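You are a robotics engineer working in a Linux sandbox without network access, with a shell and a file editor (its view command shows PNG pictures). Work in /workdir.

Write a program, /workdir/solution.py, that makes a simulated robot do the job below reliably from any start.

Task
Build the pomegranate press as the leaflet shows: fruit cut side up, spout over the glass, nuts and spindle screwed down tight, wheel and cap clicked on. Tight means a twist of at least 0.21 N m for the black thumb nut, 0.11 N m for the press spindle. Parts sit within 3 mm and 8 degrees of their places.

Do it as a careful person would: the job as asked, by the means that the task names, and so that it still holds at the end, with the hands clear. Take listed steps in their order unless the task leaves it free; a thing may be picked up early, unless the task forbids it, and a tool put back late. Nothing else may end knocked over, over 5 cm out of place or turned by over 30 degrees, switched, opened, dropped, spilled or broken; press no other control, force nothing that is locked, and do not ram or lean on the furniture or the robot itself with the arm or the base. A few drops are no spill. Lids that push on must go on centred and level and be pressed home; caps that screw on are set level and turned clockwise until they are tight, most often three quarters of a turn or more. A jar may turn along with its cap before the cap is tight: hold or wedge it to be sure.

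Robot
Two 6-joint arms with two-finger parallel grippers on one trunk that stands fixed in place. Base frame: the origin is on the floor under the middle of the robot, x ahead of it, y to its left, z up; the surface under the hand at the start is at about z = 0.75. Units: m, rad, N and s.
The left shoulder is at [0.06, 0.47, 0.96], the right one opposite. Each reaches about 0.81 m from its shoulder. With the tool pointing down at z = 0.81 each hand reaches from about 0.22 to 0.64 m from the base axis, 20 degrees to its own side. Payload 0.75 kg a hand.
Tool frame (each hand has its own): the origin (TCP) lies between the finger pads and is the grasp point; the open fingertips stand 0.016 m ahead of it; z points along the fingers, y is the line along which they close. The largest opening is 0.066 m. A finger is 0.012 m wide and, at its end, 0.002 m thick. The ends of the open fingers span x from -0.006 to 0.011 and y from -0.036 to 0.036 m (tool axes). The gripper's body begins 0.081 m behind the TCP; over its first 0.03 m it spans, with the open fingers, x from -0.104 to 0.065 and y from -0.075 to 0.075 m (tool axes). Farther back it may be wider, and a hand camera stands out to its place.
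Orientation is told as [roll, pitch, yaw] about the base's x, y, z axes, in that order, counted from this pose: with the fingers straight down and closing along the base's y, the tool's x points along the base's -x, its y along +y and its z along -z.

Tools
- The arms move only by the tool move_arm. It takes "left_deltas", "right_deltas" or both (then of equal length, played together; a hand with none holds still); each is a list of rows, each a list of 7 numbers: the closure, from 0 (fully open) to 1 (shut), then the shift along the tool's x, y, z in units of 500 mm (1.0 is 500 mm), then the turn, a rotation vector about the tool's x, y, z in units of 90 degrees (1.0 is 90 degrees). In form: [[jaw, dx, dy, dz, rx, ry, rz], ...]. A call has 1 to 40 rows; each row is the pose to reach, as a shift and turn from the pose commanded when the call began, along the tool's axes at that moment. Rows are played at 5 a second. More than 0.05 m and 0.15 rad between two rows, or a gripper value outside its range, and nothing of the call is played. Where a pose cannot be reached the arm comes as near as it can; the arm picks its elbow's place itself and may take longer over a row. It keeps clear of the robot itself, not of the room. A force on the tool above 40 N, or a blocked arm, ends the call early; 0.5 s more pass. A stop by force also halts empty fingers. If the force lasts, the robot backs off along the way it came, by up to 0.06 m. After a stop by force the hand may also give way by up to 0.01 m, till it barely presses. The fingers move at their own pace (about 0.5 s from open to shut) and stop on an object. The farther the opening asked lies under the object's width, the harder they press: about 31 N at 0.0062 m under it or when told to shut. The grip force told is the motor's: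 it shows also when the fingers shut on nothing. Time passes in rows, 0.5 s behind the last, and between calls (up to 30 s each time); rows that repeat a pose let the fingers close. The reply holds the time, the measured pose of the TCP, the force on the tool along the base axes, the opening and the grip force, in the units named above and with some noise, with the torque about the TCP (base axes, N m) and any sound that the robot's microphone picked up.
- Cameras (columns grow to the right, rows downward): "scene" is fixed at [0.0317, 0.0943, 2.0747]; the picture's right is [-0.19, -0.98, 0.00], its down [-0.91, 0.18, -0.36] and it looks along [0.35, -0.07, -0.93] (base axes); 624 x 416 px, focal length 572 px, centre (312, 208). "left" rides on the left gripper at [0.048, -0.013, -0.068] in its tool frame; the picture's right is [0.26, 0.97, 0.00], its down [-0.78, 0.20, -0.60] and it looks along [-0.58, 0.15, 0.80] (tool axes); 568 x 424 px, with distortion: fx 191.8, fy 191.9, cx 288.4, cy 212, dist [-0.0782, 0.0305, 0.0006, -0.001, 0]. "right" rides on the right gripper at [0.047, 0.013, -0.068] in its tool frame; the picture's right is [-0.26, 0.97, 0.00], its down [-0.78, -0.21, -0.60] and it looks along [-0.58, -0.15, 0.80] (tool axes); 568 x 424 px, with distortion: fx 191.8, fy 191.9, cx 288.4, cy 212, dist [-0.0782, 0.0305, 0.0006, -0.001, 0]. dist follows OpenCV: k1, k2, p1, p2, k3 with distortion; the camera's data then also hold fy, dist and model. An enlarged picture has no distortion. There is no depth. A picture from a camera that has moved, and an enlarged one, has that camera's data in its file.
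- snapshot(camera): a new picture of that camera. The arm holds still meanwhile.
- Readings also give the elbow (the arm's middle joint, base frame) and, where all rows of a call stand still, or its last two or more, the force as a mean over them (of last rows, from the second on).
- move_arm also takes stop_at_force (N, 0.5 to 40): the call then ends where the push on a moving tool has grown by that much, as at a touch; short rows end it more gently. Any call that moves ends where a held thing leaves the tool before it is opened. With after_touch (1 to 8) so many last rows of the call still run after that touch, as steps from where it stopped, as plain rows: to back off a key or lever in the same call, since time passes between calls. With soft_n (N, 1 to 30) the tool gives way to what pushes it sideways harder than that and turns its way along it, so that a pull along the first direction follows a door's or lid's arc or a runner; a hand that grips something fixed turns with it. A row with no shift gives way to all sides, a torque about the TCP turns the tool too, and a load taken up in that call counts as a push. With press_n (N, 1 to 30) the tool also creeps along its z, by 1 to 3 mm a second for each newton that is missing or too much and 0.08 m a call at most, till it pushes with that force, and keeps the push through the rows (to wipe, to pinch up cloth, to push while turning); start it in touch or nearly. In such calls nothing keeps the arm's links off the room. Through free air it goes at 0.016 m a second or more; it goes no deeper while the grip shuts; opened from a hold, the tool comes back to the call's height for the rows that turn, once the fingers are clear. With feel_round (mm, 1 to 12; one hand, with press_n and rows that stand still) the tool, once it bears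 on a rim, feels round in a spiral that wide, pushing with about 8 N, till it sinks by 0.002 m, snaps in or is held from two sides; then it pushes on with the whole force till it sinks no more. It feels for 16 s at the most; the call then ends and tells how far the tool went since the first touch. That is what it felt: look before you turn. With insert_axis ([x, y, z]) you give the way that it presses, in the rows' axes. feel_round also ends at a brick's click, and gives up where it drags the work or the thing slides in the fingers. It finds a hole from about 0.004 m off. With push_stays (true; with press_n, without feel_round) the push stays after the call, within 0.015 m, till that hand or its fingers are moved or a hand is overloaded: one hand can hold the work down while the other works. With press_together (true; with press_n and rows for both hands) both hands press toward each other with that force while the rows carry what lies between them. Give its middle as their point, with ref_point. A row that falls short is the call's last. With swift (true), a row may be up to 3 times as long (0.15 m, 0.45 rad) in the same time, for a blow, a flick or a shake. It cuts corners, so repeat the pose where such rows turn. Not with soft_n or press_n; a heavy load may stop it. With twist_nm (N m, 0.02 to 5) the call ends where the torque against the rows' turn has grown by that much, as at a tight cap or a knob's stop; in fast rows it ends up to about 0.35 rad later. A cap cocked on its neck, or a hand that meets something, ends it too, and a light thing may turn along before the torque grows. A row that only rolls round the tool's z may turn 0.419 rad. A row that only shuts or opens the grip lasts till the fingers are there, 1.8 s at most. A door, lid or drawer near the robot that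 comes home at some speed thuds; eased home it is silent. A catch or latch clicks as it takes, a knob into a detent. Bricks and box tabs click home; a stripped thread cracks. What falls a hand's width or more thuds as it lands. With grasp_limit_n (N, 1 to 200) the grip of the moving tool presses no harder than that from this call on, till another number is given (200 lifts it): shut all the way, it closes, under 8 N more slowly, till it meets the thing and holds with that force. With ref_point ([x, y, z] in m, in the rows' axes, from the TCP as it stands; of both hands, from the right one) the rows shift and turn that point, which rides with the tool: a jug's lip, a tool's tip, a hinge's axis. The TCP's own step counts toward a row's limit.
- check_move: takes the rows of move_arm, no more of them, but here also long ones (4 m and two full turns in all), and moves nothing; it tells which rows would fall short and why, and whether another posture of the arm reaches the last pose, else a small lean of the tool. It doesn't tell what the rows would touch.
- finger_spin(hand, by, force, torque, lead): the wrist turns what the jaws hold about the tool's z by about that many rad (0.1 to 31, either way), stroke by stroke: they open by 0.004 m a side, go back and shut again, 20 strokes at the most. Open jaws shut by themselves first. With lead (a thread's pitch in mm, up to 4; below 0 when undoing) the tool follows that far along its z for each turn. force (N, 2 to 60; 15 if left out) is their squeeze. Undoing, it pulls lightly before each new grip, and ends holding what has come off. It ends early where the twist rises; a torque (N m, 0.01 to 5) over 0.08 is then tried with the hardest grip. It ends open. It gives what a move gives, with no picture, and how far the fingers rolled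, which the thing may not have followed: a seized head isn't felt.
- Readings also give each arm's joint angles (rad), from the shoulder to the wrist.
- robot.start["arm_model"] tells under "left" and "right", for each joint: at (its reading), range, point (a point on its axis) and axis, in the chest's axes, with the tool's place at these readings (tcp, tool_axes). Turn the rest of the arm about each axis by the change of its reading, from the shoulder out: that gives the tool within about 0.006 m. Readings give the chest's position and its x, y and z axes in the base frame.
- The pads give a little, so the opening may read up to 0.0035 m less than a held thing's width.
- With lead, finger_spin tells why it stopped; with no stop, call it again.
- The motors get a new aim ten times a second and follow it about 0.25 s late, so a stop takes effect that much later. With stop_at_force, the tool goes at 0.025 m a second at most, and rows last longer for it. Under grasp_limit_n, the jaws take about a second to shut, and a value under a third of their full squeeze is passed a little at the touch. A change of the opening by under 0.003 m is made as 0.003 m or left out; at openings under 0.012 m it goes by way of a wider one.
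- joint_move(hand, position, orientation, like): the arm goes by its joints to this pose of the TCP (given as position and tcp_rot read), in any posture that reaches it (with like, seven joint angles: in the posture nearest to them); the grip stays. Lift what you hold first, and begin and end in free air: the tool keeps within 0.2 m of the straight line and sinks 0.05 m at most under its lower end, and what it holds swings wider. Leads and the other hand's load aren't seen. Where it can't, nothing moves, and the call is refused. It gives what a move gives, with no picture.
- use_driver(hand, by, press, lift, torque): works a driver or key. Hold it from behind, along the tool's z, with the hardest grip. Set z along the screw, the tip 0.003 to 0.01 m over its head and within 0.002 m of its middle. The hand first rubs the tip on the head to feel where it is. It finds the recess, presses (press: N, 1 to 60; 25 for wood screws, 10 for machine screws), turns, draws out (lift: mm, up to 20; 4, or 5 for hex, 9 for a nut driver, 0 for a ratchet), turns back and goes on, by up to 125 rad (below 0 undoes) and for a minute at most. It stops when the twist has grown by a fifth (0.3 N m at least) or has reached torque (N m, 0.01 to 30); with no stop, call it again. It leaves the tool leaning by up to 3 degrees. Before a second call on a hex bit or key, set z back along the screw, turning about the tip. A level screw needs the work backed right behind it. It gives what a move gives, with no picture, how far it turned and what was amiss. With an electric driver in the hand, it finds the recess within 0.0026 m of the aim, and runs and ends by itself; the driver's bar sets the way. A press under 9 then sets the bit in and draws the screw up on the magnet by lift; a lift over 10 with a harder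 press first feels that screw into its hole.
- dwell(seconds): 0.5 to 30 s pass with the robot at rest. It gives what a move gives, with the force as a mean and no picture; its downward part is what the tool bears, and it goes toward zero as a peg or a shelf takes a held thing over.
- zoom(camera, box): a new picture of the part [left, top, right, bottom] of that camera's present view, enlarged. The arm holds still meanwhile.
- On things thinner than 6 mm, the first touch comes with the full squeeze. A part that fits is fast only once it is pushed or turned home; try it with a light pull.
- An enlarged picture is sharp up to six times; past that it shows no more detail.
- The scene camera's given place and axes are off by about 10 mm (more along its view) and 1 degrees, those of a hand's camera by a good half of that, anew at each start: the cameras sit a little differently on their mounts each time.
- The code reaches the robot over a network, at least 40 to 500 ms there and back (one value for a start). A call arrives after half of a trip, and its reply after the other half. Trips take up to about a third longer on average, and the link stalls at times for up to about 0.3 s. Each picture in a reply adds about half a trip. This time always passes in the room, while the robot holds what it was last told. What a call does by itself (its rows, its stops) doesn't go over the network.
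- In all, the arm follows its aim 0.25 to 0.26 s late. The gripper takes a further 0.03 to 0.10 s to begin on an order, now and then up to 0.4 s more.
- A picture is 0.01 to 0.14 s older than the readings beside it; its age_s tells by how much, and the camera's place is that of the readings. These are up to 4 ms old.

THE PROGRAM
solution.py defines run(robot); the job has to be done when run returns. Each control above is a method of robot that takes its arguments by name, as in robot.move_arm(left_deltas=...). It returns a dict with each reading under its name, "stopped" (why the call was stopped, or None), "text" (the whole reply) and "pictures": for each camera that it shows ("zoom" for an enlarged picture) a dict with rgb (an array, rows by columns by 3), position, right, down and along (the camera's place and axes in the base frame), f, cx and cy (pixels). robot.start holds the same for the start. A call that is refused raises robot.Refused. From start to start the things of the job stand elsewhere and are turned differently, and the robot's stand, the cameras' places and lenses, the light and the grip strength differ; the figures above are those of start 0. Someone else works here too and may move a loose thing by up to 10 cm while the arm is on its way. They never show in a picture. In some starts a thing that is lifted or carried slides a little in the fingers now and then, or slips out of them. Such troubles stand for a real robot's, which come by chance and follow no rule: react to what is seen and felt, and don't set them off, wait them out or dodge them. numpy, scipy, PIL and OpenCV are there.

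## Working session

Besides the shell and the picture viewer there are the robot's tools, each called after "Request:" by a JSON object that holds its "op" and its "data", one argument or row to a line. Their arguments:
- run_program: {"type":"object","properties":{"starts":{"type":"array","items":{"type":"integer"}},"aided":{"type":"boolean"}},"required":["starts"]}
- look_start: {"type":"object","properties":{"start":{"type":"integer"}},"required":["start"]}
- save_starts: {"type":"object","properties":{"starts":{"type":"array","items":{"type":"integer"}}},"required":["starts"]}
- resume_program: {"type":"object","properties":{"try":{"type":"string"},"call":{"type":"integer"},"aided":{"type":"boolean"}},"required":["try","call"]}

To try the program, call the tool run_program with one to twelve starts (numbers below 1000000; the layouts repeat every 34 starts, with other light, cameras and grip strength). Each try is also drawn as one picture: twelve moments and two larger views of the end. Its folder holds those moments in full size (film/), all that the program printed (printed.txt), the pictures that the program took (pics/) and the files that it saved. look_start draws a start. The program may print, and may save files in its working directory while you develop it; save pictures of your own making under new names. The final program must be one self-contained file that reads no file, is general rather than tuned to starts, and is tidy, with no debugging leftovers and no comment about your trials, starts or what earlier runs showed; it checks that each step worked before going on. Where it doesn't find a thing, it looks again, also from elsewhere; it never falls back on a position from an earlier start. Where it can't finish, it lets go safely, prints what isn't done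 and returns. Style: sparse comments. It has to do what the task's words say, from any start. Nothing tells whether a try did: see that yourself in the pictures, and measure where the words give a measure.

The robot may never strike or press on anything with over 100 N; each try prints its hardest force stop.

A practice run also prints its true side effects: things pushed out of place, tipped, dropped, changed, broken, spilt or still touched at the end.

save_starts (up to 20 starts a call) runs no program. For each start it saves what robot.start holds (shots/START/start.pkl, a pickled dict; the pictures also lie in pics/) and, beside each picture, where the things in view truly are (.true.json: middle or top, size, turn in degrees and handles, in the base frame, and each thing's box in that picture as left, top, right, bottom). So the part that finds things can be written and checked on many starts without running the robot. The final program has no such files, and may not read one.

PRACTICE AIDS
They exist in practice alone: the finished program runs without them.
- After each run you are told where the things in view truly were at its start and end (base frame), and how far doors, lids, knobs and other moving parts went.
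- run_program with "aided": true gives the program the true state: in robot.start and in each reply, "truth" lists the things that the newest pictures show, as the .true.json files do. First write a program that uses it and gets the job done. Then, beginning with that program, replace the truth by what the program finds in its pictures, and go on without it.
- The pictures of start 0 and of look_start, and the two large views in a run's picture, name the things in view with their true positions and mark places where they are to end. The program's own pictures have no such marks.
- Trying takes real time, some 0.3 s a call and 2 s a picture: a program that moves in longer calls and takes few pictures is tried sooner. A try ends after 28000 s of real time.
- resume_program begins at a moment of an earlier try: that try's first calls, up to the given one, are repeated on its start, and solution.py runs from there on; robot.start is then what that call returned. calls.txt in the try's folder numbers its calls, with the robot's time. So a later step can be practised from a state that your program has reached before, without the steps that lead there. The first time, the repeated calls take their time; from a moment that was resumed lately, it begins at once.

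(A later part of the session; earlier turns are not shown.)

```bash
cd /workdir; cat src/d_vision.py
```

```text
# ---------------------------------------------------------------- fitting shapes to pictures

class View:
    """An undistorted picture, the pose of its camera and the colour gradients in it."""

    def __init__(self, picture, T):
        self.rgb, self.T, self.f = np.asarray(picture["rgb"])[..., :3], T, picture["f"]
        self.centre = np.array([picture["cx"], picture["cy"]]) - 0.5
        self.size = np.array(self.rgb.shape[1::-1])
        self.smooth = cv2.GaussianBlur(self.rgb.astype(np.float32), (0, 0), 1.0)
        self.gx, self.gy = gradients(self.smooth)
        self.grain = max(1.0, 2.5 * float(np.median(np.sqrt((self.gx ** 2 + self.gy ** 2).sum(2)))))
        self.maps = {}

    @property
    def eye(self):
        return self.T[:3, 3]

    def pixels(self, points):
        local = apply(inv(self.T), points)
        return local[..., :2] / np.maximum(local[..., 2:], 1e-3) * self.f + self.centre

    def steeliness(self, blur):
        """For each pixel: 1 on bright metal, -1 on warm colours like the table's, 0 on dark grey."""
        r, g, b = np.moveaxis(np.log(cv2.GaussianBlur(self.smooth, (0, 0), blur) + 4), 2, 0)
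        wood = (r - b > 0.35) & (r - g < 0.5)
        warmth, light = (np.median((r - b)[wood]), np.median(g[wood])) if wood.mean() > 0.02 else (0.7, np.median(g))
        grey = np.clip((warmth - r + b - 0.1) / 0.4, 0, 1)
        return np.float32(grey * np.clip((g - light + 0.9) / 0.4, 0, 1) - 1 + grey)

    def ray(self, pixel):
        return unit(self.T[:3, :3] @ np.r_[(pixel - self.centre) / self.f, 1])

    def inside(self, pixels, margin=3):
        return ((pixels >= margin) & (pixels < self.size - 1 - margin)).all(-1)

    def linearise(self, points, tangents):
        """Pixels, edge normals, and how far each edge moves along its normal when its point moves."""
        local = apply(inv(self.T), points)
        slope = local[:, :2] / local[:, 2:]
        along = tangents @ self.T[:3, :3]
        along = unit(along[:, :2] - slope * along[:, 2:])
        normals = np.c_[-along[:, 1], along[:, 0]]
        gain = np.c_[normals, -(normals * slope).sum(1)] * self.f / local[:, 2:]
        return slope * self.f + self.centre, normals, gain @ self.T[:3, :3].T

    def nearest_edges(self, pixels, normals, width):
        """Distance along each normal to the likeliest edge, and how well that edge supports the point."""
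        steps = np.arange(-int(2.5 * width) - 2, int(2.5 * width) + 3)
        along = np.c_[normals[:, 1], -normals[:, 0]]
        gx = gy = 0
        for slide in (-2, 0, 2):
            at = ((pixels + slide * along)[:, None] + steps[:, None] * normals[:, None]).astype(np.float32)
            gx = gx + cv2.remap(self.gx, at, None, cv2.INTER_LINEAR) / 3
            gy = gy + cv2.remap(self.gy, at, None, cv2.INTER_LINEAR) / 3
        nx, ny = normals[:, 0, None, None], normals[:, 1, None, None]
        across, askew = norm(gx * nx + gy * ny), norm(gx * ny - gy * nx)[:, 1:-1]
        before, peak, after = across[:, :-2], across[:, 1:-1], across[:, 2:]
        place = steps[1:-1] + np.clip(0.5 * (after - before) / np.maximum(2 * peak - before - after, 1e-6), -1, 1)
        support = peak ** 2 / (peak ** 2 + self.grain ** 2 + (3 * askew) ** 2) * ((peak >= before) & (peak > after))
        support *= np.exp(-0.5 * (place / width) ** 2)
        best = np.arange(len(pixels)), support.argmax(1)
        return place[best], support[best]

    def edge_maps(self, shrink):
        """For each of twelve directions, how much each pixel of the shrunk picture lies on such an edge."""
        if shrink not in self.maps:
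            small = cv2.resize(self.smooth, None, fx=1 / shrink, fy=1 / shrink, interpolation=cv2.INTER_AREA)
            self.maps[shrink] = oriented_edges(small)
        return self.maps[shrink]


def gradients(image):
    return cv2.Sobel(image, cv2.CV_32F, 1, 0, scale=0.125), cv2.Sobel(image, cv2.CV_32F, 0, 1, scale=0.125)


def oriented_edges(image):
    gx, gy = gradients(image)
    xx, yy, xy = (gx * gx).sum(2), (gy * gy).sum(2), (gx * gy).sum(2)
    grain = max(1.0, 9 * float(np.median(xx + yy)))
    maps = []
    for a in np.arange(12) * math.pi / 12:
        c, s = math.cos(a), math.sin(a)
        across = np.maximum(c * c * xx + s * s * yy + 2 * c * s * xy, 0)
        crest = across / (cv2.dilate(across, np.ones((3, 3))) + 1e-6)
        strength = across / (across + grain + 6 * np.maximum(xx + yy - across, 0)) * np.sqrt(crest)
        maps.append(strength - 0.6 * cv2.blur(strength, (9, 9)))
    return maps


def outline(view, shape, T, blockers=(), spacing=7.0, margin=3):
    """The points of a shape's edges that the view shows, and their tangents, in the shape's frame."""
    eye = apply(inv(T), view.eye)
    depth = max((apply(T, shape.middle) - view.eye) @ view.T[:3, 2], 0.04)
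    points, tangents = shape.edges(eye, spacing * depth / view.f)
    outer = apply(T, points)
    keep = view.inside(view.pixels(outer), margin) & ((outer - view.eye) @ view.T[:3, 2] > 0.02)
    keep &= np.abs((unit(points - eye) * tangents).sum(1)) < 0.96
    points, tangents = points[keep], tangents[keep]
    for other, pose in [(shape, T), *blockers]:
        keep = ~other.hides(apply(inv(pose) @ T, points), apply(inv(pose), view.eye))
        points, tangents = points[keep], tangents[keep]
    return points, tangents


class Fit:
    """A pose, the share of its outline found in the pictures, and what the pictures tell about it."""

    def __init__(self, T, score=0.0, count=0, info=np.zeros((6, 6)), pull=np.zeros(6), surprise=0.0):
        self.T, self.score, self.count, self.info, self.pull, self.surprise = T, score, count, info, pull, surprise

    @property
    def merit(self):
        return self.score - 0.002 * self.surprise


def refine(sights, shape, prior, doubt, T, widths=(4, 3, 2, 2, 1.3, 1, 1)):
    """Pulls a shape's pose onto the edges in the sights, which are pairs of a view and what may block it."""
    u = np.linalg.lstsq(doubt, offset(prior, T), rcond=1e-6)[0]
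    for k, width in enumerate(widths):
        T = nudged(prior, doubt @ u)
        if k % 4 == 0:
            outlines = [outline(view, shape, T, blockers) for view, blockers in sights]
        info, pull, supports = np.zeros((6, 6)), np.zeros(6), []
        for (view, _), (points, tangents) in zip(sights, outlines):
            if len(points) < 8:
                continue
            outer = apply(T, points)
            pixels, normals, gain = view.linearise(outer, tangents @ T[:3, :3].T)
            gap, support = view.nearest_edges(pixels, normals, width)
            J = np.c_[gain, np.cross(outer - T[:3, 3], gain)]
            weight = support / max(1.0, support.sum() / 40) / (0.7 * width) ** 2
            info += J.T @ (J * weight[:, None])
            pull += J.T @ (gap * weight)
            supports.append(support)
        if not supports:
            return Fit(T)
        step = np.linalg.solve(doubt.T @ info @ doubt + np.eye(len(u)), doubt.T @ pull - u)
        u = u + step
    supports = np.concatenate(supports)
    return Fit(nudged(prior, doubt @ u), supports.mean(), len(supports), info, pull - info @ doubt @ step, u @ u)


def guesses(view, blockers, shape, prior, doubt, count):
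    """Slides the outline over the picture, for a spread of poses, and returns the poses that match best."""
    points, tangents = outline(view, shape, prior, blockers, 10)
    if len(points) < 8:
        return []
    outer = apply(prior, points)
    base = view.pixels(outer)
    flow = np.stack([view.pixels(apply(nudged(prior, d * 0.01), points)) - base for d in doubt.T], -1) * 100
    slide = flow.mean(0)
    warp = (flow - slide).reshape(-1, flow.shape[2])
    _, sizes, modes = np.linalg.svd(warp / math.sqrt(len(points)), full_matrices=False)
    reach = 3 * norm(slide).max()
    shrink = int(np.clip(max(reach / 25, sizes[0] / 2), 2, 4))
    span = int(min(reach, 260) / shrink) + 2
    maps = [cv2.copyMakeBorder(m, *[2 * span] * 4, cv2.BORDER_CONSTANT, value=0.1) for m in view.edge_maps(shrink)]
    counts = np.minimum((2.2 * sizes[:3] / (1.3 * shrink)).astype(int), (6, 2, 1)[:len(sizes)])
    grid = np.stack(np.mgrid[-span:span + 1, -span:span + 1][::-1], -1) * shrink
    steer = slide.T @ np.linalg.inv(slide @ slide.T + np.eye(2))
    found = []
    for index in itertools.product(*[range(-n, n + 1) for n in counts]):
        u = (np.array(index) * 2.2 / (counts + 0.5)) @ modes[:len(counts)]
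        u = u - steer @ (slide @ u)
        T = nudged(prior, doubt @ u)
        pixels, normals, _ = view.linearise(apply(T, points), tangents @ T[:3, :3].T)
        pixels = np.clip(pixels, -shrink * (span - 1), view.size + shrink * (span - 3))
        bins = np.round(np.arctan2(normals[:, 1], normals[:, 0]) / math.pi * 12).astype(int) % 12
        total = np.zeros(grid.shape[:2], np.float32)
        for (x, y), b in zip(np.round((pixels + 0.5) / shrink - 0.5).astype(int) + span, bins):
            total += maps[b][y:y + 2 * span + 1, x:x + 2 * span + 1]
        trials = u + grid @ steer.T
        total = total / len(points) - 0.002 * (trials ** 2).sum(-1)
        peaks = np.argwhere(total == maximum_filter(total, 5))
        for y, x in peaks[np.argsort(-total[tuple(peaks.T)])[:count]]:
            found.append((total[y, x], nudged(prior, doubt @ trials[y, x])))
    return [T for _, T in sorted(found, key=lambda item: -item[0])[:count]]


def locate(sights, shape, prior, doubt, count=4):
    """Finds a shape near its prior pose; doubt is the square root of that pose's covariance."""
    starts = [prior] + [T for view, blockers in sights for T in guesses(view, blockers, shape, prior, doubt, count)]
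    best = max((refine(sights, shape, prior, doubt, T) for T in starts), key=lambda fit: fit.merit)
    return refine(sights, shape, prior, doubt, best.T, (1.5, 1, 1))


def lying(point, yaw, slope, kind):
    """The pose of a long thing whose grip is at the point, its top end toward yaw and raised by the slope."""
    return frame(point, rz(yaw) @ ry(math.pi / 2 - slope)) @ frame((0, 0, -kind.at))


def match_metal(sights, kind, centre, sigma, rounds=9):
    """Lays a turned metal thing's silhouette on images of steeliness. Its place is: grip point, yaw and slope."""
    inner, outer = [], []
    for *_, radius, _, low, high in kind.room:
        for z in np.arange(low + MM, high, 2 * MM):
            inner += [(z, u * (radius - 2 * MM)) for u in np.linspace(-1, 1, int(radius / MM / 2.5) + 1)]
            outer += [(z, side * (radius + 1.5 * MM)) for side in (-1, 1)]
        outer += [(z, side * (radius - 4 * MM)) for z in (low - 2.5 * MM, high + 2.5 * MM) for side in (-1, 1)] * 2
    along, across = np.array(inner + outer).T - [[kind.at], [0]]
    weights = np.r_[np.full(len(inner), 0.5 / len(inner)), np.full(len(outer), -0.5 / len(outer))]
    random, mean, cover = np.random.default_rng(0), np.array(centre, float), np.diag(np.square(sigma))
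    for _ in range(rounds):
        trials = random.multivariate_normal(mean, cover, 1500)
        yaw, slope = trials[:, 3:].T
        axis = np.c_[np.cos(yaw) * np.cos(slope), np.sin(yaw) * np.cos(slope), np.sin(slope)]
        scores = 0
        for view, image in sights:
            side = unit(np.cross(axis, trials[:, :3] - view.eye))
            pixels = view.pixels(trials[:, None, :3] + along[:, None] * axis[:, None] + across[:, None] * side[:, None])
            scores = scores + cv2.remap(image, np.float32(pixels), None, cv2.INTER_LINEAR) @ weights / len(sights)
        best = np.argsort(0.004 * np.square((trials - centre) / sigma).sum(1) - scores)[:40]
        if np.ptp(trials[best, 3]) > 2:
            best = best[abs(wrap(trials[best, 3] - trials[best[0], 3])) < 0.6]
            trials[best, 3] = trials[best[0], 3] + wrap(trials[best, 3] - trials[best[0], 3])
        mean = trials[best].mean(0)
        scatter = trials[best] - mean
        cover = 1.5 * scatter.T @ scatter / len(best) + 0.05 * cover
    return Fit(lying(mean[:3], *mean[3:], kind), float(scores[best[0]]))
```

```bash
cd /workdir; cat src/e_arm.py
```

```text
# ---------------------------------------------------------------- arms

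TOOL_LENGTH = 0.1997
UPPER_ARM, FOREARM = np.array([0.06, 0.0, 0.3]), 0.3
JOINT_LOW = np.array([-3.0, -1.78, 0.1, -3.0, -1.8, -3.0])
JOINT_HIGH = np.array([3.0, 1.2, 3.05, 3.0, 2.16, 3.0])
DEAD_BAND = np.array([2.0, 10.0, 7.0, 2.0, 2.5, 1.5]) * 1e-3
FULL_OPENING = 0.066
DOWN = np.diag([-1.0, 1.0, -1.0])


def camera_pose(picture):
    u, _, v = np.linalg.svd(np.stack([picture["right"], picture["down"], picture["along"]], 1))
    return frame(picture["position"], u @ v)


class Chain:
    """The geometry of one arm, with the errors of its joint readings and of its camera's mount."""

    def __init__(self, side, start):
        self.side, self.sign = side, 1 if side == "right" else -1
        self.shoulder = np.array([0.06, -0.47 * self.sign, 0.96])
        self.nominal_mount = inv(self.read_pose(start)) @ camera_pose(start["pictures"][side])
        self.guess = np.r_[np.zeros(7), -3e-3, np.zeros(8)]
        self.errors = self.guess.copy()
        self.doubt = np.diag(np.r_[np.array([25, 15, 20, 45, 35, 35, 0.5, 3, 7, 5]) * 1e-3, np.zeros(6)])
        self.doubt[10:, 10:] = spread([4, 4, 10], 0.5, self.nominal_mount[:3, :3])

    def read_pose(self, reply):
        turn = Rotation.from_euler("xyz", reply[self.side + "_tcp_rot"]).as_matrix()
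        return frame(reply[self.side + "_position"], turn @ DOWN)

    def links(self, q):
        """The tool's pose, and a point on each joint's axis and that axis."""
        s = self.sign
        waist = rz(s * q[0])
        upper = waist @ ry(q[1])
        fore = upper @ ry(q[2])
        roll = fore @ rz(s * q[3])
        pitch = roll @ ry(q[4])
        elbow = self.shoulder + upper @ UPPER_ARM
        wrist = elbow + fore[:, 2] * FOREARM
        points = np.array([self.shoulder, self.shoulder, elbow, wrist, wrist, wrist])
        axes = np.array([s * UP, waist[:, 1], waist[:, 1], s * fore[:, 2], roll[:, 1], s * pitch[:, 2]])
        return frame(wrist + pitch[:, 2] * TOOL_LENGTH, pitch @ rz(s * q[5])), points, axes

    def joints(self, T, near=None):
        w = T[:3, 3] - T[:3, 2] * TOOL_LENGTH - self.shoulder
        upper, crank = norm(UPPER_ARM), math.atan2(UPPER_ARM[0], UPPER_ARM[2])
        cosine = (w @ w - upper ** 2 - FOREARM ** 2) / (2 * upper * FOREARM)
        if abs(cosine) > 1:
            return None
        bend, azimuth = math.acos(cosine), math.atan2(w[1], w[0])
        lift = math.atan2(math.hypot(w[0], w[1]), w[2]) - math.atan2(FOREARM * math.sin(bend), upper + FOREARM * cosine)
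        M = (rz(azimuth) @ ry(lift + bend)).T @ T[:3, :3]
        roll, spin = math.atan2(M[1, 2], M[0, 2]), math.atan2(M[2, 1], -M[2, 0])
        pitch = math.acos(min(1.0, max(-1.0, M[2, 2])))
        if abs(wrap(roll - (0 if near is None else self.sign * near[3]))) > (2.2 if near is None else math.pi / 2):
            roll, pitch, spin = wrap(roll + math.pi), -pitch, wrap(spin + math.pi)
        return np.array([self.sign * azimuth, lift - crank, bend + crank, self.sign * roll, pitch, self.sign * spin])

    def loads(self, q):
        """The torque of the arm's own weight on the four joints that sag."""
        T, points, axes = self.links(q)
        masses = np.array([0.35 * points[1] + 0.65 * points[2], (points[2] + points[3]) / 2,
                           points[3] + 0.07 * T[:3, 2] - 0.015 * T[:3, 0]])
        borne = np.array([[0.8, 0.8, 0.9], [0, 0.8, 0.9], [0, 0, 0.9], [0, 0, 0.9]])
        arms = borne @ masses - borne.sum(1)[:, None] * points[1:5]
        return 9.81 * (arms[:, 0] * axes[1:5, 1] - arms[:, 1] * axes[1:5, 0])

    def misreading(self, q):
        error = self.errors[:6].copy()
        error[1:5] += self.errors[6:10] * self.loads(q)
        return error

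    @property
    def mount(self):
        return nudged(self.nominal_mount, self.errors[10:])

    def tool(self, q):
        """Where the tool truly is at these joint readings."""
        return self.links(q + self.misreading(q))[0]

    def readings(self, T, near=None):
        """The joint readings that put the tool truly at T, or None beyond reach."""
        q = self.joints(T, near)
        if q is None:
            return None
        q = q - self.misreading(q - self.errors[:6])
        bent = q[2] > math.atan2(UPPER_ARM[0], UPPER_ARM[2]) + 0.1
        return q if bent and (q > JOINT_LOW).all() and (q < JOINT_HIGH).all() else None

    def camera(self, q):
        """The camera's true pose, and how it moves with each of the errors."""
        T, points, axes = self.links(q + self.misreading(q))
        C = T @ self.mount
        J = np.r_[np.cross(axes, C[:3, 3] - points).T, axes.T]
        return C, np.c_[J, J[:, 1:5] * self.loads(q), np.kron(np.eye(2), T[:3, :3])]


class FixedCamera:
    def __init__(self, picture):
        self.lens, self.nominal = picture, camera_pose(picture)
        self.guess, self.errors = np.zeros(6), np.zeros(6)
        self.doubt = spread([10, 10, 25], 1.0, self.nominal[:3, :3])

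    def camera(self, _):
        return nudged(self.nominal, self.errors), np.eye(6)


class Calibration:
    """Fits the errors of both arms and all three cameras to sightings of the base and of the fingers."""

    def __init__(self, devices):
        self.devices, self.sightings, self.places = devices, [], []
        ends = np.cumsum([len(d.guess) for d in devices])
        self.slots = {d: slice(end - len(d.guess), end) for d, end in zip(devices, ends)}
        self.size = ends[-1]
        self.covariance = None

    def new_place(self, T):
        self.places.append(level(T))
        self.solve()

    def chain_of(self, device, q, place):
        """The camera's pose, the target's pose, and how the target as seen strays from it with each unknown."""
        C, motion = device.camera(q)
        J = np.zeros((6, self.size + 6 * len(self.places)))
        if place is None:
            target, motion = C @ inv(device.mount), motion * (np.arange(motion.shape[1]) >= 10)
        else:
            target = self.places[place]
            J[:, self.size + 6 * place:self.size + 6 * place + 6] = -np.eye(6)
        J[:, self.slots[device]] = lever(C[:3, 3], target[:3, 3]) @ motion
        return C, target, J

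    def doubt(self, device, q, place):
        C, target, J = self.chain_of(device, q, place)
        slack = lever(C[:3, 3], target[:3, 3]) @ spread(0.5, 0.15)
        return root(J @ self.covariance @ J.T + slack @ slack.T)

    def add(self, device, q, place, view, fit):
        M = lever(view.eye, fit.T[:3, 3])
        floor = M @ (spread(0.25, 0.05) if place is not None else spread(0.15, 0.1))
        if isinstance(device, FixedCamera):
            floor = spread(0.3, 0.05)
        info = fit.info @ np.linalg.inv(np.eye(6) + floor @ floor.T @ fit.info)
        weight = root((info + info.T) / 2).T @ np.kron(np.eye(2), view.T[:3, :3])
        self.sightings.append((device, q, place, inv(view.T) @ fit.T, weight))
        self.solve()

    def weed(self):
        self.sightings = [s for s, misfit in zip(self.sightings, self.misfits) if misfit < 5]
        self.solve()

    def solve(self):
        n = self.size + 6 * len(self.places)
        flat = 1 / np.array([0.1, 0.1, 0.7 * MM, 0.03 * DEG, 0.03 * DEG, 0.5]) ** 2
        for step in range(6):
            H, g = np.zeros((n, n)), np.zeros(n)
            for device, slot in self.slots.items():
                H[slot, slot] = np.linalg.inv(device.doubt @ device.doubt.T)
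                g[slot] = H[slot, slot] @ (device.guess - device.errors)
            for k, T in enumerate(self.places):
                slot = slice(self.size + 6 * k, self.size + 6 * k + 6)
                H[slot, slot] = np.diag(flat)
                g[slot] = flat * offset(T, level(T))
            self.misfits = []
            for device, q, place, seen, weight in self.sightings:
                C, target, J = self.chain_of(device, q, place)
                W = weight @ np.kron(np.eye(2), C[:3, :3].T)
                r, J = W @ offset(target, C @ seen), W @ J
                trust = 1 / (1 + r @ r / 25) if step > 1 else 1.0
                H += trust * J.T @ J
                g -= trust * J.T @ r
                self.misfits.append(norm(r))
            self.covariance = np.linalg.inv(H)
            change = self.covariance @ g
            for device, slot in self.slots.items():
                device.errors = device.errors + change[slot]
            self.places = [nudged(T, d) for T, d in zip(self.places, change[self.size:].reshape(-1, 6))]


class Arm(Chain):
    """Moves one arm by wanted joint readings, leading each joint by the dead band of its friction."""

    def __init__(self, robot, side):
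        super().__init__(side, robot.start)
        self.robot, self.lens = robot, robot.start["pictures"][side]
        self.lag, self.jaw = np.zeros(6), 0.0
        self.held, self.gripped = None, 0.0
        self.read(robot.start)

    def read(self, reply):
        near = np.delete(np.array(reply[self.side + "_joint angles"], float), 2)
        q = self.joints(self.read_pose(reply), near)
        self.q = near if q is None or np.abs(q - near).max() > 0.1 else q
        self.opening = reply[self.side + "_grip_width"]
        self.force = np.array(reply[self.side + "_contact_force"])
        self.reply = reply
        log(f"    {self.side} {self.T[:3, 3] * 1e3} w {self.opening * 1e3:.1f} F {self.force} {said(reply)}")  #DBG

    @property
    def T(self):
        return self.tool(self.q)

    def load(self):
        return None if self.held is None else apply(self.held.pose, self.held.kind.skin)

    def rows(self, path, lead=True):
        """The rows that take the arm through these joint readings, and the joint aim that they end on."""
        origin = inv(self.links(self.q + self.lag)[0])
        play, last, rows = np.clip(self.lag, -DEAD_BAND, DEAD_BAND), self.q, []
        for q in path:
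            play = play + (DEAD_BAND * np.sign(q - last) - play) * np.minimum(1, np.abs(q - last) / 1.5e-3)
            T, last = origin @ self.links(q + play * lead)[0], q
            rows.append([self.jaw, *(T[:3, 3] / 0.5), *(rotvec(T[:3, :3]) / (math.pi / 2))])
        return rows, last + play * lead

    def took(self, reply, aim=None, free=True):
        before = self.q, self.lag  #DBG
        self.read(reply)
        record(self, before, aim, free)  #DBG
        self.lag = np.zeros(6) if aim is None or reply["stopped"] else aim - self.q
        if free:
            self.lag = np.clip(self.lag, -DEAD_BAND, DEAD_BAND)
        if self.held and (self.opening < 0.5 * self.gripped or "left the tool" in str(reply["stopped"])):
            thing, self.held = self.held, None
            thing.lose("has left the fingers")

    def play(self, path, free=True, lead=True, **options):
        while path:
            turn = np.cumsum(norm(np.diff([self.q] + path, axis=0)))
            count = max(1, min(40, int((turn < 2.2).sum())))
            rows, aim = self.rows(path[:count], lead)
            path = path[count:]
            self.took(self.robot.move_arm(**{self.side + "_deltas": rows}, **options), aim, free)
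            if self.reply["stopped"]:
                if free and "stop_at_force" not in options:
                    raise Trouble(f"the {self.side} arm was stopped: {self.reply['stopped']}")
                return

    def paced(self, legs, speed):
        """One joint reading per row along the legs, easing in and out of each."""
        path = []
        for leg in legs:
            poses = [self.links(q)[0] for q in leg]
            moves = np.array([offset(A, B) for A, B in zip(poses, poses[1:])])
            cost = np.max([norm(moves[:, :3]) / speed, norm(moves[:, 3:]) / 0.1, np.abs(np.diff(leg, axis=0)).max(1) / 0.14], 0)
            marks = np.r_[0, np.cumsum(cost + 1e-9)]
            if marks[-1] < 0.01:
                continue
            count = int(marks[-1] + 2.0)
            strides = np.minimum(1, 0.4 * np.minimum(np.arange(count) + 1, count - np.arange(count)))
            while strides.sum() < marks[-1]:
                strides = np.insert(strides, count // 2, 1)
            stops = np.cumsum(strides) / strides.sum() * marks[-1]
            path += list(np.array([np.interp(stops, marks, joint) for joint in np.transpose(leg)]).T)
        return path

    def follow(self, legs, speed=0.034, **options):
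        path = self.paced(legs, speed)
        if path:
            self.play(path + path[-1:], **options)

    def leg(self, q, B, turns=0):
        """Joint readings from q to the pose B, the wrist going straight and the tool turning about the vertical."""
        A = self.tool(q)
        swing = yaw_of(B @ inv(A)) + turns * math.tau
        lean = rotvec(rz(-swing) @ B[:3, :3] @ A[:3, :3].T)
        start, end = (T[:3, 3] - T[:3, 2] * TOOL_LENGTH for T in (A, B))
        count = int(max(norm(end - start) / 0.012, (abs(swing) + norm(lean)) / 0.07)) + 1
        path = [q]
        for s in np.arange(1, count + 1) / count:
            R = rz(s * swing) @ rot(s * lean) @ A[:3, :3]
            q = self.readings(frame(start + s * (end - start) + R[:, 2] * TOOL_LENGTH, R), q)
            if q is None or np.abs(q - path[-1]).max() > 0.45:
                return None
            path.append(q)
        return path

    def line(self, T, speed=0.02, **options):
        leg = self.leg(self.q, T)
        if leg is None:
            raise Trouble(f"the {self.side} arm cannot go there")
        self.follow([leg], speed, **options)

    def stray(self, T, point):
        """What is left to go to T, told at a point that rides with the tool."""
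        now = self.T
        return np.r_[apply(T, point) - apply(now, point), rotvec(T[:3, :3] @ now[:3, :3].T)]

    def settle(self, T, point=(0, 0, 0.01), within=0.4 * MM, rise=0.0, slack=1.0 * MM, tries=8):
        """Closes in on T in small steps, coming down from `rise` above it, till the point is in place."""
        for step in range(tries):
            gap = self.stray(T, point)
            if norm(gap[:2]) < within and abs(gap[2]) < slack and norm(gap[3:]) < 0.6 * DEG:
                break
            if gap[2] < -slack:
                gap[2] = min(gap[2] + max(0.0, rise - (step + 1) * 2 * MM), 0)
            elif gap[2] < slack:
                gap[2] = -0.3 * MM
            gap[3:] *= 0.6
            now = self.T
            q = self.readings(nudged(now, lever(apply(now, point), now[:3, 3]) @ gap), self.q)
            if q is None:
                break
            self.play([q, q])
        log(f"settle {step} {np.round(self.stray(T, point) / np.repeat([MM, DEG], 3), 1)}")  #DBG
        return norm(self.stray(T, point)[:2])

    def set_jaw(self, opening, force=None):
        self.jaw = float(np.clip(1 - opening / FULL_OPENING, 0, 1))
        options = {} if force is None else {"grasp_limit_n": force}
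        self.read(self.robot.move_arm(**{self.side + "_deltas": [[self.jaw, 0, 0, 0, 0, 0, 0]] * 2}, **options))

    def look(self, points, margin=1.15):
        """An enlarged picture of the hand's camera that takes in these points."""
        lens, size = self.lens, np.array(self.lens["rgb"].shape[1::-1])
        local = apply(inv(self.camera(self.q)[0]), points)
        slope = np.clip(local[:, :2] / np.maximum(local[:, 2:], 0.02), -1.3, 1.3)
        r2 = np.minimum((slope ** 2).sum(1, keepdims=True), 1.5)
        pixels = slope * (1 + lens["dist"][0] * r2 + lens["dist"][1] * r2 ** 2) * lens["f"] + (lens["cx"], lens["cy"])
        share = np.clip((np.ptp(pixels, axis=0) * margin / size).max(), 1 / 6, 0.75)
        corner = np.clip((pixels.min(0) + pixels.max(0) - share * size) / 2, 0, (1 - share) * size)
        window = [int(v) for v in (*corner, *(corner + share * size))]
        for _ in range(3):
            before = self.links(self.q)[0]
            reply = self.robot.zoom(camera=self.side, box=window)
            picture = reply["pictures"]["zoom"]
            seen = camera_pose(picture) @ inv(self.nominal_mount)
            q = self.joints(seen, self.q)
            self.q = self.q if q is None else q
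            if norm(offset(before, seen)[:3]) < 0.5 * MM:
                break
        return View(picture, self.camera(self.q)[0])

    def covers(self, points):
        """Which of these points, given in the tool's frame, lie in the picture of the hand's camera."""
        local = apply(inv(self.mount), points)
        return (np.abs(local[:, :2]) < (1.15, 0.95) * local[:, 2:]).all(1)

    def blockers(self):
        return [(fingers(self.opening, 1.5), self.T)]
```

```bash
cd /workdir; cat src/f_plan.py src/h_cell.py
```

```text
# ---------------------------------------------------------------- keeping clear

def distances(points, obstacles, floor=True):
    """Signed distance from each point to the nearest obstacle or to the table."""
    x, y, hx, hy, r, wall, low, high, c, s = obstacles.T
    dx, dy, z = points[:, :1] - x, points[:, 1:2] - y, points[:, 2:]
    u, v = np.abs(c * dx + s * dy) - hx, np.abs(c * dy - s * dx) - hy
    side = np.hypot(np.maximum(u, 0), np.maximum(v, 0)) + np.minimum(np.maximum(u, v), 0) - r
    side = np.where(wall > 0, np.abs(side + wall / 2) - wall / 2, side)
    over = np.maximum(low - z, z - high)
    gap = np.hypot(np.maximum(side, 0), np.maximum(over, 0)) + np.minimum(np.maximum(side, over), 0)
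    return np.minimum(gap.min(1, initial=1.0), points[:, 2] - TABLE if floor else 1.0)


def finger_skin():
    points = []
    for z in (*np.arange(15.5, -20, -3), -22, -27, -33, -40, -50, -60):
        s = (15.5 - max(z, -40)) / 55.5
        low, high = (-1.6 - 20.4 * s, 8.4 + 10.5 * s) if z > -45 else (-29, 26)
        points += [(x, y, z) for x in np.linspace(low, high, 3 + 2 * (z < -10)) for y in (5.5 * s, 1.8 + 24.6 * s)]
    return np.array(points) * MM


def hand_balls():
    """Balls (middle and radius) that fill the gripper's body, its camera and its housing, with a margin."""
    balls = [(x, y, -96, 21) for x in (-10, 10) for y in np.linspace(-60, 60, 7)]
    balls += [(x, y, z, 20) for x, z in ((32, -85), (52, -76)) for y in (-14, 14)]
    balls += [(x, y, z, 22) for x, z in ((-35, -122), (-60, -127), (-88, -116), (-82, -135)) for y in (-10, 10)]
    balls += [(0, 0, z, 42) for z in (-125, -150, -175, -200)]
    return np.array(balls) * MM


FINGER_SKIN, HAND_BALLS = finger_skin(), hand_balls()


def finger_points(opening):
    return np.vstack([(FINGER_SKIN + (0, opening / 2, 0)) * (1, side, 1) for side in (-1, 1)])


def clearance(arm, q, obstacles, opening, load=None, exempt=None, floor=True):
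    """How near the fingers, the held thing's points or the arm come to the obstacles.

    The fingers are not checked against the `exempt` obstacles, which they are meant to touch.
    """
    T, joints, _ = arm.links(q + arm.misreading(q))
    tips = apply(T, finger_points(opening) if load is None else np.vstack([finger_points(opening), load]))
    limb = joints[3] + np.linspace(0.1, 1, 8)[:, None] * (joints[2] - joints[3])
    bulk = np.vstack([apply(T, HAND_BALLS[:, :3]), limb])
    everything = obstacles if exempt is None else np.vstack([obstacles, exempt])
    return min(distances(tips, obstacles, floor).min(), (distances(bulk, everything) - np.r_[HAND_BALLS[:, 3], [0.04] * 8]).min())


def lifted(arm, q, height):
    """The leg that raises the tool to a height, drawing it in toward the shoulder where it must."""
    T = arm.tool(q)
    inward = unit((arm.shoulder - T[:3, 3] + T[:3, 2] * TOOL_LENGTH) * (1, 1, 0))
    for pull in (0, 0.01, 0.025, 0.05, 0.09):
        leg = arm.leg(q, shifted(T, UP * max(height - T[2, 3], 0) + inward * pull))
        if leg is not None:
            return leg, pull > 0
    return None, False


def route(arm, start, goal, obstacles, opening, load=None, gap=0.012):
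    """Legs from one set of joint readings to another: up no higher than needed, across, and down."""
    ends = [arm.tool(q) for q in (start, goal)]
    floor = [clearance(arm, q, obstacles, opening, load) for q in (start, goal)]

    def clear(leg, least):
        return all(clearance(arm, q, obstacles, opening, load) >= least for q in leg[::-1])

    low, high = sorted(T[2, 3] for T in ends)
    least = [min(f - 1.5 * MM, 4 * MM) for f in floor]
    for loosely, height in itertools.product((load is None, True), [low, *np.arange(high, 1.2, 0.02)]):
        (up, _), (down, _) = lifted(arm, start, height), lifted(arm, goal, height)
        if up is None or down is None:
            continue
        options = [arm.leg(up[-1], arm.tool(down[-1]), turns) for turns in (0, 1, -1)]
        options = [leg for leg in options if leg is not None and np.abs(leg[-1] - down[-1]).max() < 0.05]
        if loosely:
            options.append(list(np.linspace(up[-1], down[-1], 2 + int(np.abs(up[-1] - down[-1]).max() / 0.03))))
        for across in options:
            if clear(across, gap) and clear(up, least[0]) and clear(down, least[1]):
                return [up, across, down[::-1]]
    return None


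# ---------------------------------------------------------------- choosing grips

TILTS = np.array([0, -12, 12, -22, 22, -32, 32, -41, 41, -50, 50, -60, 60, -72, 72, -85, 85]) * DEG


def hand_pose(point, azimuth, tilt, grip=(0, 0, 0)):
    """The tool's pose with `grip` at the point; a positive tilt leans the hand back, away from the azimuth."""
    return frame(point, rz(azimuth) @ ry(-tilt) @ DOWN) @ frame(-np.array(grip, float))


def grip_pose(kind, azimuth, tilt, side):
    """The tool's pose in the frame of the thing that it grips; on side 0 it pinches the flat faces of a head."""
    if side == 0:
        return hand_pose((0, 0, kind.at), azimuth, tilt) @ frame(R=rz(math.pi / 2)) @ frame((-3.4 * MM, 0, -22.5 * MM))
    lift = 5 * MM * (abs(math.cos(tilt)) + abs(math.sin(tilt)) - 1) if kind.at < 0.013 else 0
    point = rz(azimuth) @ (0, side * kind.aside, kind.at + lift)
    return hand_pose(point, azimuth, tilt, (2.5 * MM * (tilt != 0), 0, 10.5 * MM))


def holds(thing, T):
    """The tilts and sides by which a thing at this pose may be gripped."""
    found = list(itertools.product(TILTS, (1, -1) if thing.kind.aside else (1,)))
    if lies(T):
        found += [(sign * tilt * DEG, 1) for tilt in (97, 110, 122, 133) for sign in (-1, 1)]
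        found += [(sign * math.pi / 2, 0) for sign in (-1, 1) if thing.name == "spindle"]
    return found


def azimuths(thing, side):
    return [a for a in np.arange(24) * math.tau / 24 if thing.name != "pan" or side * math.cos(a) > -0.7]


def strain(q):
    """A price for postures near a straight elbow, a straight wrist or the end of a joint's travel."""
    ends = np.minimum(q - JOINT_LOW, JOINT_HIGH - q)[[0, 1, 3, 4, 5]]
    return 2 * math.exp((0.3 - q[2]) / 0.15) + 3 * math.exp(-abs(q[4]) / 0.2) + (q[4] < 0) + np.exp(-ends / 0.1).sum() + 0.1 * q[3] ** 2


class Stances:
    """The ways in which the arms can hold a thing at one pose and raise it straight by `rise`."""

    def __init__(self, thing, T, rise, obstacles, seat=False):
        self.thing, self.T, self.rise, self.seat, self.known = thing, T, rise, seat, {}
        self.opening, self.least = (thing.kind.ajar, -0.5 * MM) if seat else (thing.kind.open, 1.5 * MM)
        self.own = thing.obstacles(T)
        reach = norm(obstacles[:, :2] - T[:2, 3]) - norm(obstacles[:, 2:4]) - obstacles[:, 4]
        self.obstacles = obstacles[reach < 0.4]

    def price(self, arm, grip):
        T = self.T @ grip
        if abs(T[2, 1]) > 0.35 or T[2, 2] > 0.1 or apply(T, finger_points(self.opening))[:, 2].min() < TABLE - 1 * MM:
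            return math.inf
        q = arm.readings(T)
        top = None if q is None else arm.readings(raised(T, self.rise), q)
        if top is None or np.abs(top - q).max() > 1.2:
            return math.inf
        gap = 1.0
        for height in np.r_[0, self.rise, np.arange(0.035, TABLE + 0.2 - T[2, 3], 0.035)]:
            on_way = arm.readings(raised(T, height), q) if height else q
            if on_way is not None:
                spare = clearance(arm, on_way, self.obstacles, self.opening, exempt=self.own, floor=False)
                gap = min(gap, spare - 4 * MM * (height > self.rise + 0.01))
            if gap < self.least:
                return math.inf
        lean = math.atan2(-T[2, 0], -T[2, 2])
        price = 4 * math.exp(-gap / (5 * MM)) + max(strain(q), strain(top)) + (lean / 0.8) ** 2 + 0.6 * max(lean, 0) + 3 * abs(T[2, 1])
        if self.seat and len(self.thing.kind.marks):
            marks = apply(inv(grip), self.thing.kind.marks)
            price += (~arm.covers(marks) | fingers(self.thing.kind.width, 2).hides(marks, arm.mount[:3, 3])).sum()
        return price

    def options(self, arm, tilt, side):
        key = arm, tilt, side
            prices = [(self.price(arm, grip_pose(self.thing.kind, a, tilt, side)), a) for a in azimuths(self.thing, side)]
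            self.known[key] = sorted(option for option in prices if option[0] < math.inf)


class Carry:
    """Which arm takes a thing, by which grip, and by how much it turns a round thing on the way."""

    def __init__(self, price, arm, grip, turn):
        self.price, self.arm, self.grip, self.turn = price, arm, grip, turn


def carries(arms, source, target):
    """The ways to take a thing from one pose to another in one go, the cheapest first."""
    kind, found = source.thing.kind, []
    for (tilt, side), arm in itertools.product(holds(source.thing, source.T), arms):
        if not lies(target.T) and any((tilt / 0.8) ** 2 > carry.price for carry in found) or not source.options(arm, tilt, side):
            continue
        for (first, a), (second, b) in itertools.product(source.options(arm, tilt, side), target.options(arm, tilt, side)):
            turn = wrap(b - a)
            if not kind.symmetry or abs(math.remainder(turn, kind.symmetry)) < 1e-6:
                swing = norm(rotvec(target.T[:3, :3] @ rz(turn) @ source.T[:3, :3].T))
                found.append(Carry(first + second + 0.1 * swing + (side == 0), arm, (a, tilt, side), turn))
    return sorted(found, key=lambda carry: carry.price)


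# ---------------------------------------------------------------- the workplace

BEAM = np.array([[0.0, 0, 0.18, 0.7, 0, 0, 0, 0.85, 1, 0]])
PARTS = ["glass", "strainer", "pan", "disc", "fruit", "basket", "plate", "column", "column", "crossbar",
         "washer", "washer", "nut", "nut", "spindle", "wheel", "cap"]


class Missing(Trouble):
    """A thing is not where it was thought to be."""


class Cell:
    """Knows the arms, the cameras and where the things are."""

    def __init__(self, robot):
        self.robot = robot
        self.arms = [Arm(robot, side) for side in HANDS]
        self.camera = FixedCamera(robot.start["pictures"]["scene"])
        self.calibration = Calibration([*self.arms, self.camera])
        self.base = Thing("base")
        self.things = [self.base]
        self.clutter, self.rack, self.ground = BEAM, None, None

    def obstacles(self, *without):
        standing = [t for t in self.things if t.T is not None and t.holder is None and t not in without]
        return np.vstack([self.clutter] + [t.obstacles() for t in standing])

    def rest(self, arm):
        return arm.readings(hand_pose((0.15, -0.62 * arm.sign, 1.08), -0.9 * arm.sign, 0))

    def park(self, arm):
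        if norm(arm.q - self.rest(arm)) > 0.1:
            self.travel(arm, self.rest(arm), False)

    def travel(self, arm, goal, alone=True, **options):
        for other in self.arms:
            if alone and other is not arm:
                self.park(other)
        legs = route(arm, arm.q, goal, self.obstacles(), arm.opening, arm.load(), **options)
        if legs is None:
            raise Trouble(f"no free way for the {arm.side} arm")
        arm.follow(legs)

    def make_room(self):
        for arm in self.arms:
            up, _ = lifted(arm, arm.q, 1.06)
            up = up or [arm.q]
            arm.follow([up, list(np.linspace(up[-1], self.rest(arm), 40))])

    def viewpoints(self, arm):
        """Joint readings, well above everything, from which the hand's camera shows the base."""
        random, found = np.random.default_rng(1), []
        marks, hand = apply(self.base.T, self.base.kind.skin[::9]), fingers(FULL_OPENING, 3)
        for _ in range(4000):
            point = self.base.T[:3, 3] + random.uniform((-0.26, -0.22, 0.25), (0, 0.22, 0.32))
            T = hand_pose(point, random.uniform(-2.2, 2.2), random.uniform(-35, 50) * DEG)
            q = arm.readings(T) if 0.28 < point[0] < 0.56 else None
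            if q is None or q[2] < 0.6 or abs(q[3]) > 1.3 or abs(q[5]) > 2.6 or q[4] < 0.4:
                continue
            local = apply(inv(arm.camera(q)[0]), marks)
            if (np.abs(local[:, :2]) < (0.95, 0.75) * local[:, 2:]).all():
                if hand.hides(apply(inv(T), marks), arm.mount[:3, 3]).mean() < 0.1:
                    found.append(q)
        return [q for q in found[:200] if clearance(arm, q, self.obstacles(), FULL_OPENING) > 0.04]

    def sight_base(self, arm):
        calibration, place = self.calibration, len(self.calibration.places) - 1
        T, doubt = calibration.places[place], calibration.doubt(arm, arm.q, place)
        blur = 2 * norm(doubt[:3]).max()
        view = arm.look(np.vstack([apply(T, BASE.corners) + d for d in np.r_[np.eye(3), -np.eye(3)] * blur]), 1.05)
        fit = locate([(view, arm.blockers())], BASE, T, doubt, 6)
        keep(view, [(BASE, fit.T)], "cal")  #DBG
        log(f"sight {arm.side} score {fit.score:.2f} n {fit.count} surprise {fit.surprise:.1f} {mmdeg(offset(T, fit.T))}")  #DBG
        if fit.score < 0.32 or fit.count < 60:
            return False
        calibration.add(arm, arm.q, place, view, fit)
        self.base.T = calibration.places[place]
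        return True

    def sight_fingers(self, arm):
        shape = Shape(*fingers(arm.opening).solids[::2])
        view = arm.look(apply(arm.T, [(x, y, z) for x in (-0.01, 0.02) for y in (-0.045, 0.045) for z in (-0.015, 0.02)]))
        fit = locate([(view, ())], shape, arm.T, self.calibration.doubt(arm, arm.q, None))
        keep(view, [(shape, fit.T)], "fingers")  #DBG
        log(f"fingers {arm.side} score {fit.score:.2f} n {fit.count} surprise {fit.surprise:.1f} {mmdeg(offset(arm.T, fit.T))}")  #DBG
        if fit.score > 0.4:
            self.calibration.add(arm, arm.q, None, view, fit)

    def calibrate(self, arm, views=7):
        """Looks at the base from the postures that tell the most about the arm's errors."""
        calibration, options, done = self.calibration, self.viewpoints(arm), 0

        def worth(q):
            C, target, J = calibration.chain_of(arm, q, len(calibration.places) - 1)
            far = norm(C[:3, 3] - target[:3, 3]) / 0.3
            J = np.linalg.solve(spread(0.5 * far ** 2, 0.15 * far), J)
            return np.linalg.slogdet(np.eye(6) + J @ calibration.covariance @ J.T)[1] - 0.2 * norm(q - arm.q)

        for _ in range(min(views + 5, len(options))):
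            q = options.pop(max(range(len(options)), key=lambda k: worth(options[k])))
            self.travel(arm, q, gap=0.035)
            done += self.sight_base(arm)
            if done in (4, 6):
                self.sight_fingers(arm)
            if done == views:
                return calibration.weed()
        raise Trouble(f"the {arm.side} camera does not find the base")

    def get_bearings(self):
        self.make_room()
        view = overview(self.robot, self.camera)
        fit = find_base(TopView(view))
        if fit is None:
            raise Trouble("the base is not to be seen")
        self.calibration.new_place(fit.T)
        self.calibration.add(self.camera, None, 0, view, fit)
        self.base.T = self.calibration.places[0]
        for arm in self.arms:
            self.calibrate(arm)
        self.rack = Thing("rack", level(find_rack(self.look_over()).T))
        self.things += [self.rack] + [Thing(name) for name in PARTS]
        for name, seats in RACK_SEATS.items():
            for thing, at in zip(self.named(name), seats):
                thing.mount(self.rack, frame(np.array(at) * MM))

    def named(self, name):
        return [thing for thing in self.things if thing.name == name]

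    def look_over(self):
        for arm in self.arms:
            self.park(arm)
        view = overview(self.robot, self.camera)
        keep(view, [], "over")  #DBG
        return TopView(view)

    def take_stock(self):
        """Finds the loose parts anew; one that is hidden from above is taken to be where it was last seen."""
        top = self.look_over()
        loose = [t for t in self.things if t.name in PARTS and t.parent is None]
        known = [t for t in self.things if t not in loose]
        found, hidden = survey(top, loose, known), top.cover([t for t in known if t is not self.rack])
        self.clutter, self.ground = np.vstack([BEAM, find_clutter(top, known + found)]), Ground(top)
        pairs = [(1 if old.T is None else norm(offset(old.T, new.T)[:3]), old, new)
                 for old in loose for new in found if old.name == new.name]
        for _, old, new in sorted(pairs, key=lambda pair: pair[0]):
            if old in loose and new in found:
                old.T = new.T
                loose.remove(old)
                found.remove(new)
        for thing in loose:
            if thing.T is not None and hidden[top.cover([thing], 0)].sum() < 0.25 * top.cover([thing], 0).sum():
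                thing.T = None
            log(f"not found {thing.name} {thing.T is not None}")  #DBG

    def blockers(self, arm, *skip):
        return arm.blockers() + [(t.kind.shape, t.T) for t in self.things if t.T is not None and t not in skip]

    def aim(self, arm, thing, margin):
        corners = apply(thing.T, thing.kind.skin)
        return arm.look(np.vstack([corners + d for d in np.r_[np.eye(3), -np.eye(3)] * margin]), 1.05)

    def sight(self, arm, thing, shift, turn, view=None, axes=None):
        """Fits a thing to a picture of the hand's camera; shift and turn tell how sure its pose is."""
        view = view or self.aim(arm, thing, 2.5 * max(shift) * MM)
        doubt = lever(apply(thing.T, (0, 0, thing.kind.at)), thing.T[:3, 3]) @ spread(shift, turn, axes)
        fit = locate([(view, self.blockers(arm, thing))], thing.kind.shape, thing.T, doubt)
        keep(view, [(thing.kind.shape, fit.T)], thing.name)  #DBG
        log(f"  sight {thing.name} score {fit.score:.2f} n {fit.count} surprise {fit.surprise:.1f} {mmdeg(offset(thing.T, fit.T))}")  #DBG
        return fit

    def sight_press(self, arm, shift=2.0, turn=0.4, views=(), skip=()):
        """Measures the base, with all that is built on it, where the hand's camera sees it now."""
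        built = [t for t in self.things if t.parent is self.base and t not in skip]
        shape = Shape(*BASE.solids, *[Posed(t.kind.shape, t.pose) for t in built])
        views = [self.aim(arm, self.base, 2 * shift * MM), *views]
        blockers = self.blockers(arm, self.base, *built)
        prior, middle = level(self.base.T), self.base.T[:3, 3] + 0.1 * UP
        doubt = lever(middle, prior[:3, 3]) @ spread([shift, shift, 2], [0.4, 0.4, turn])
        fit = locate([(view, blockers) for view in views], shape, prior, doubt, 2)
        keep(views[0], [(shape, fit.T)], "press")  #DBG
        log(f"  sight press score {fit.score:.2f} n {fit.count} surprise {fit.surprise:.1f} {mmdeg(offset(prior, fit.T))}")  #DBG
        if fit.score < 0.25:
            raise Missing("the press is not where it was")
        self.base.T = fit.T
```

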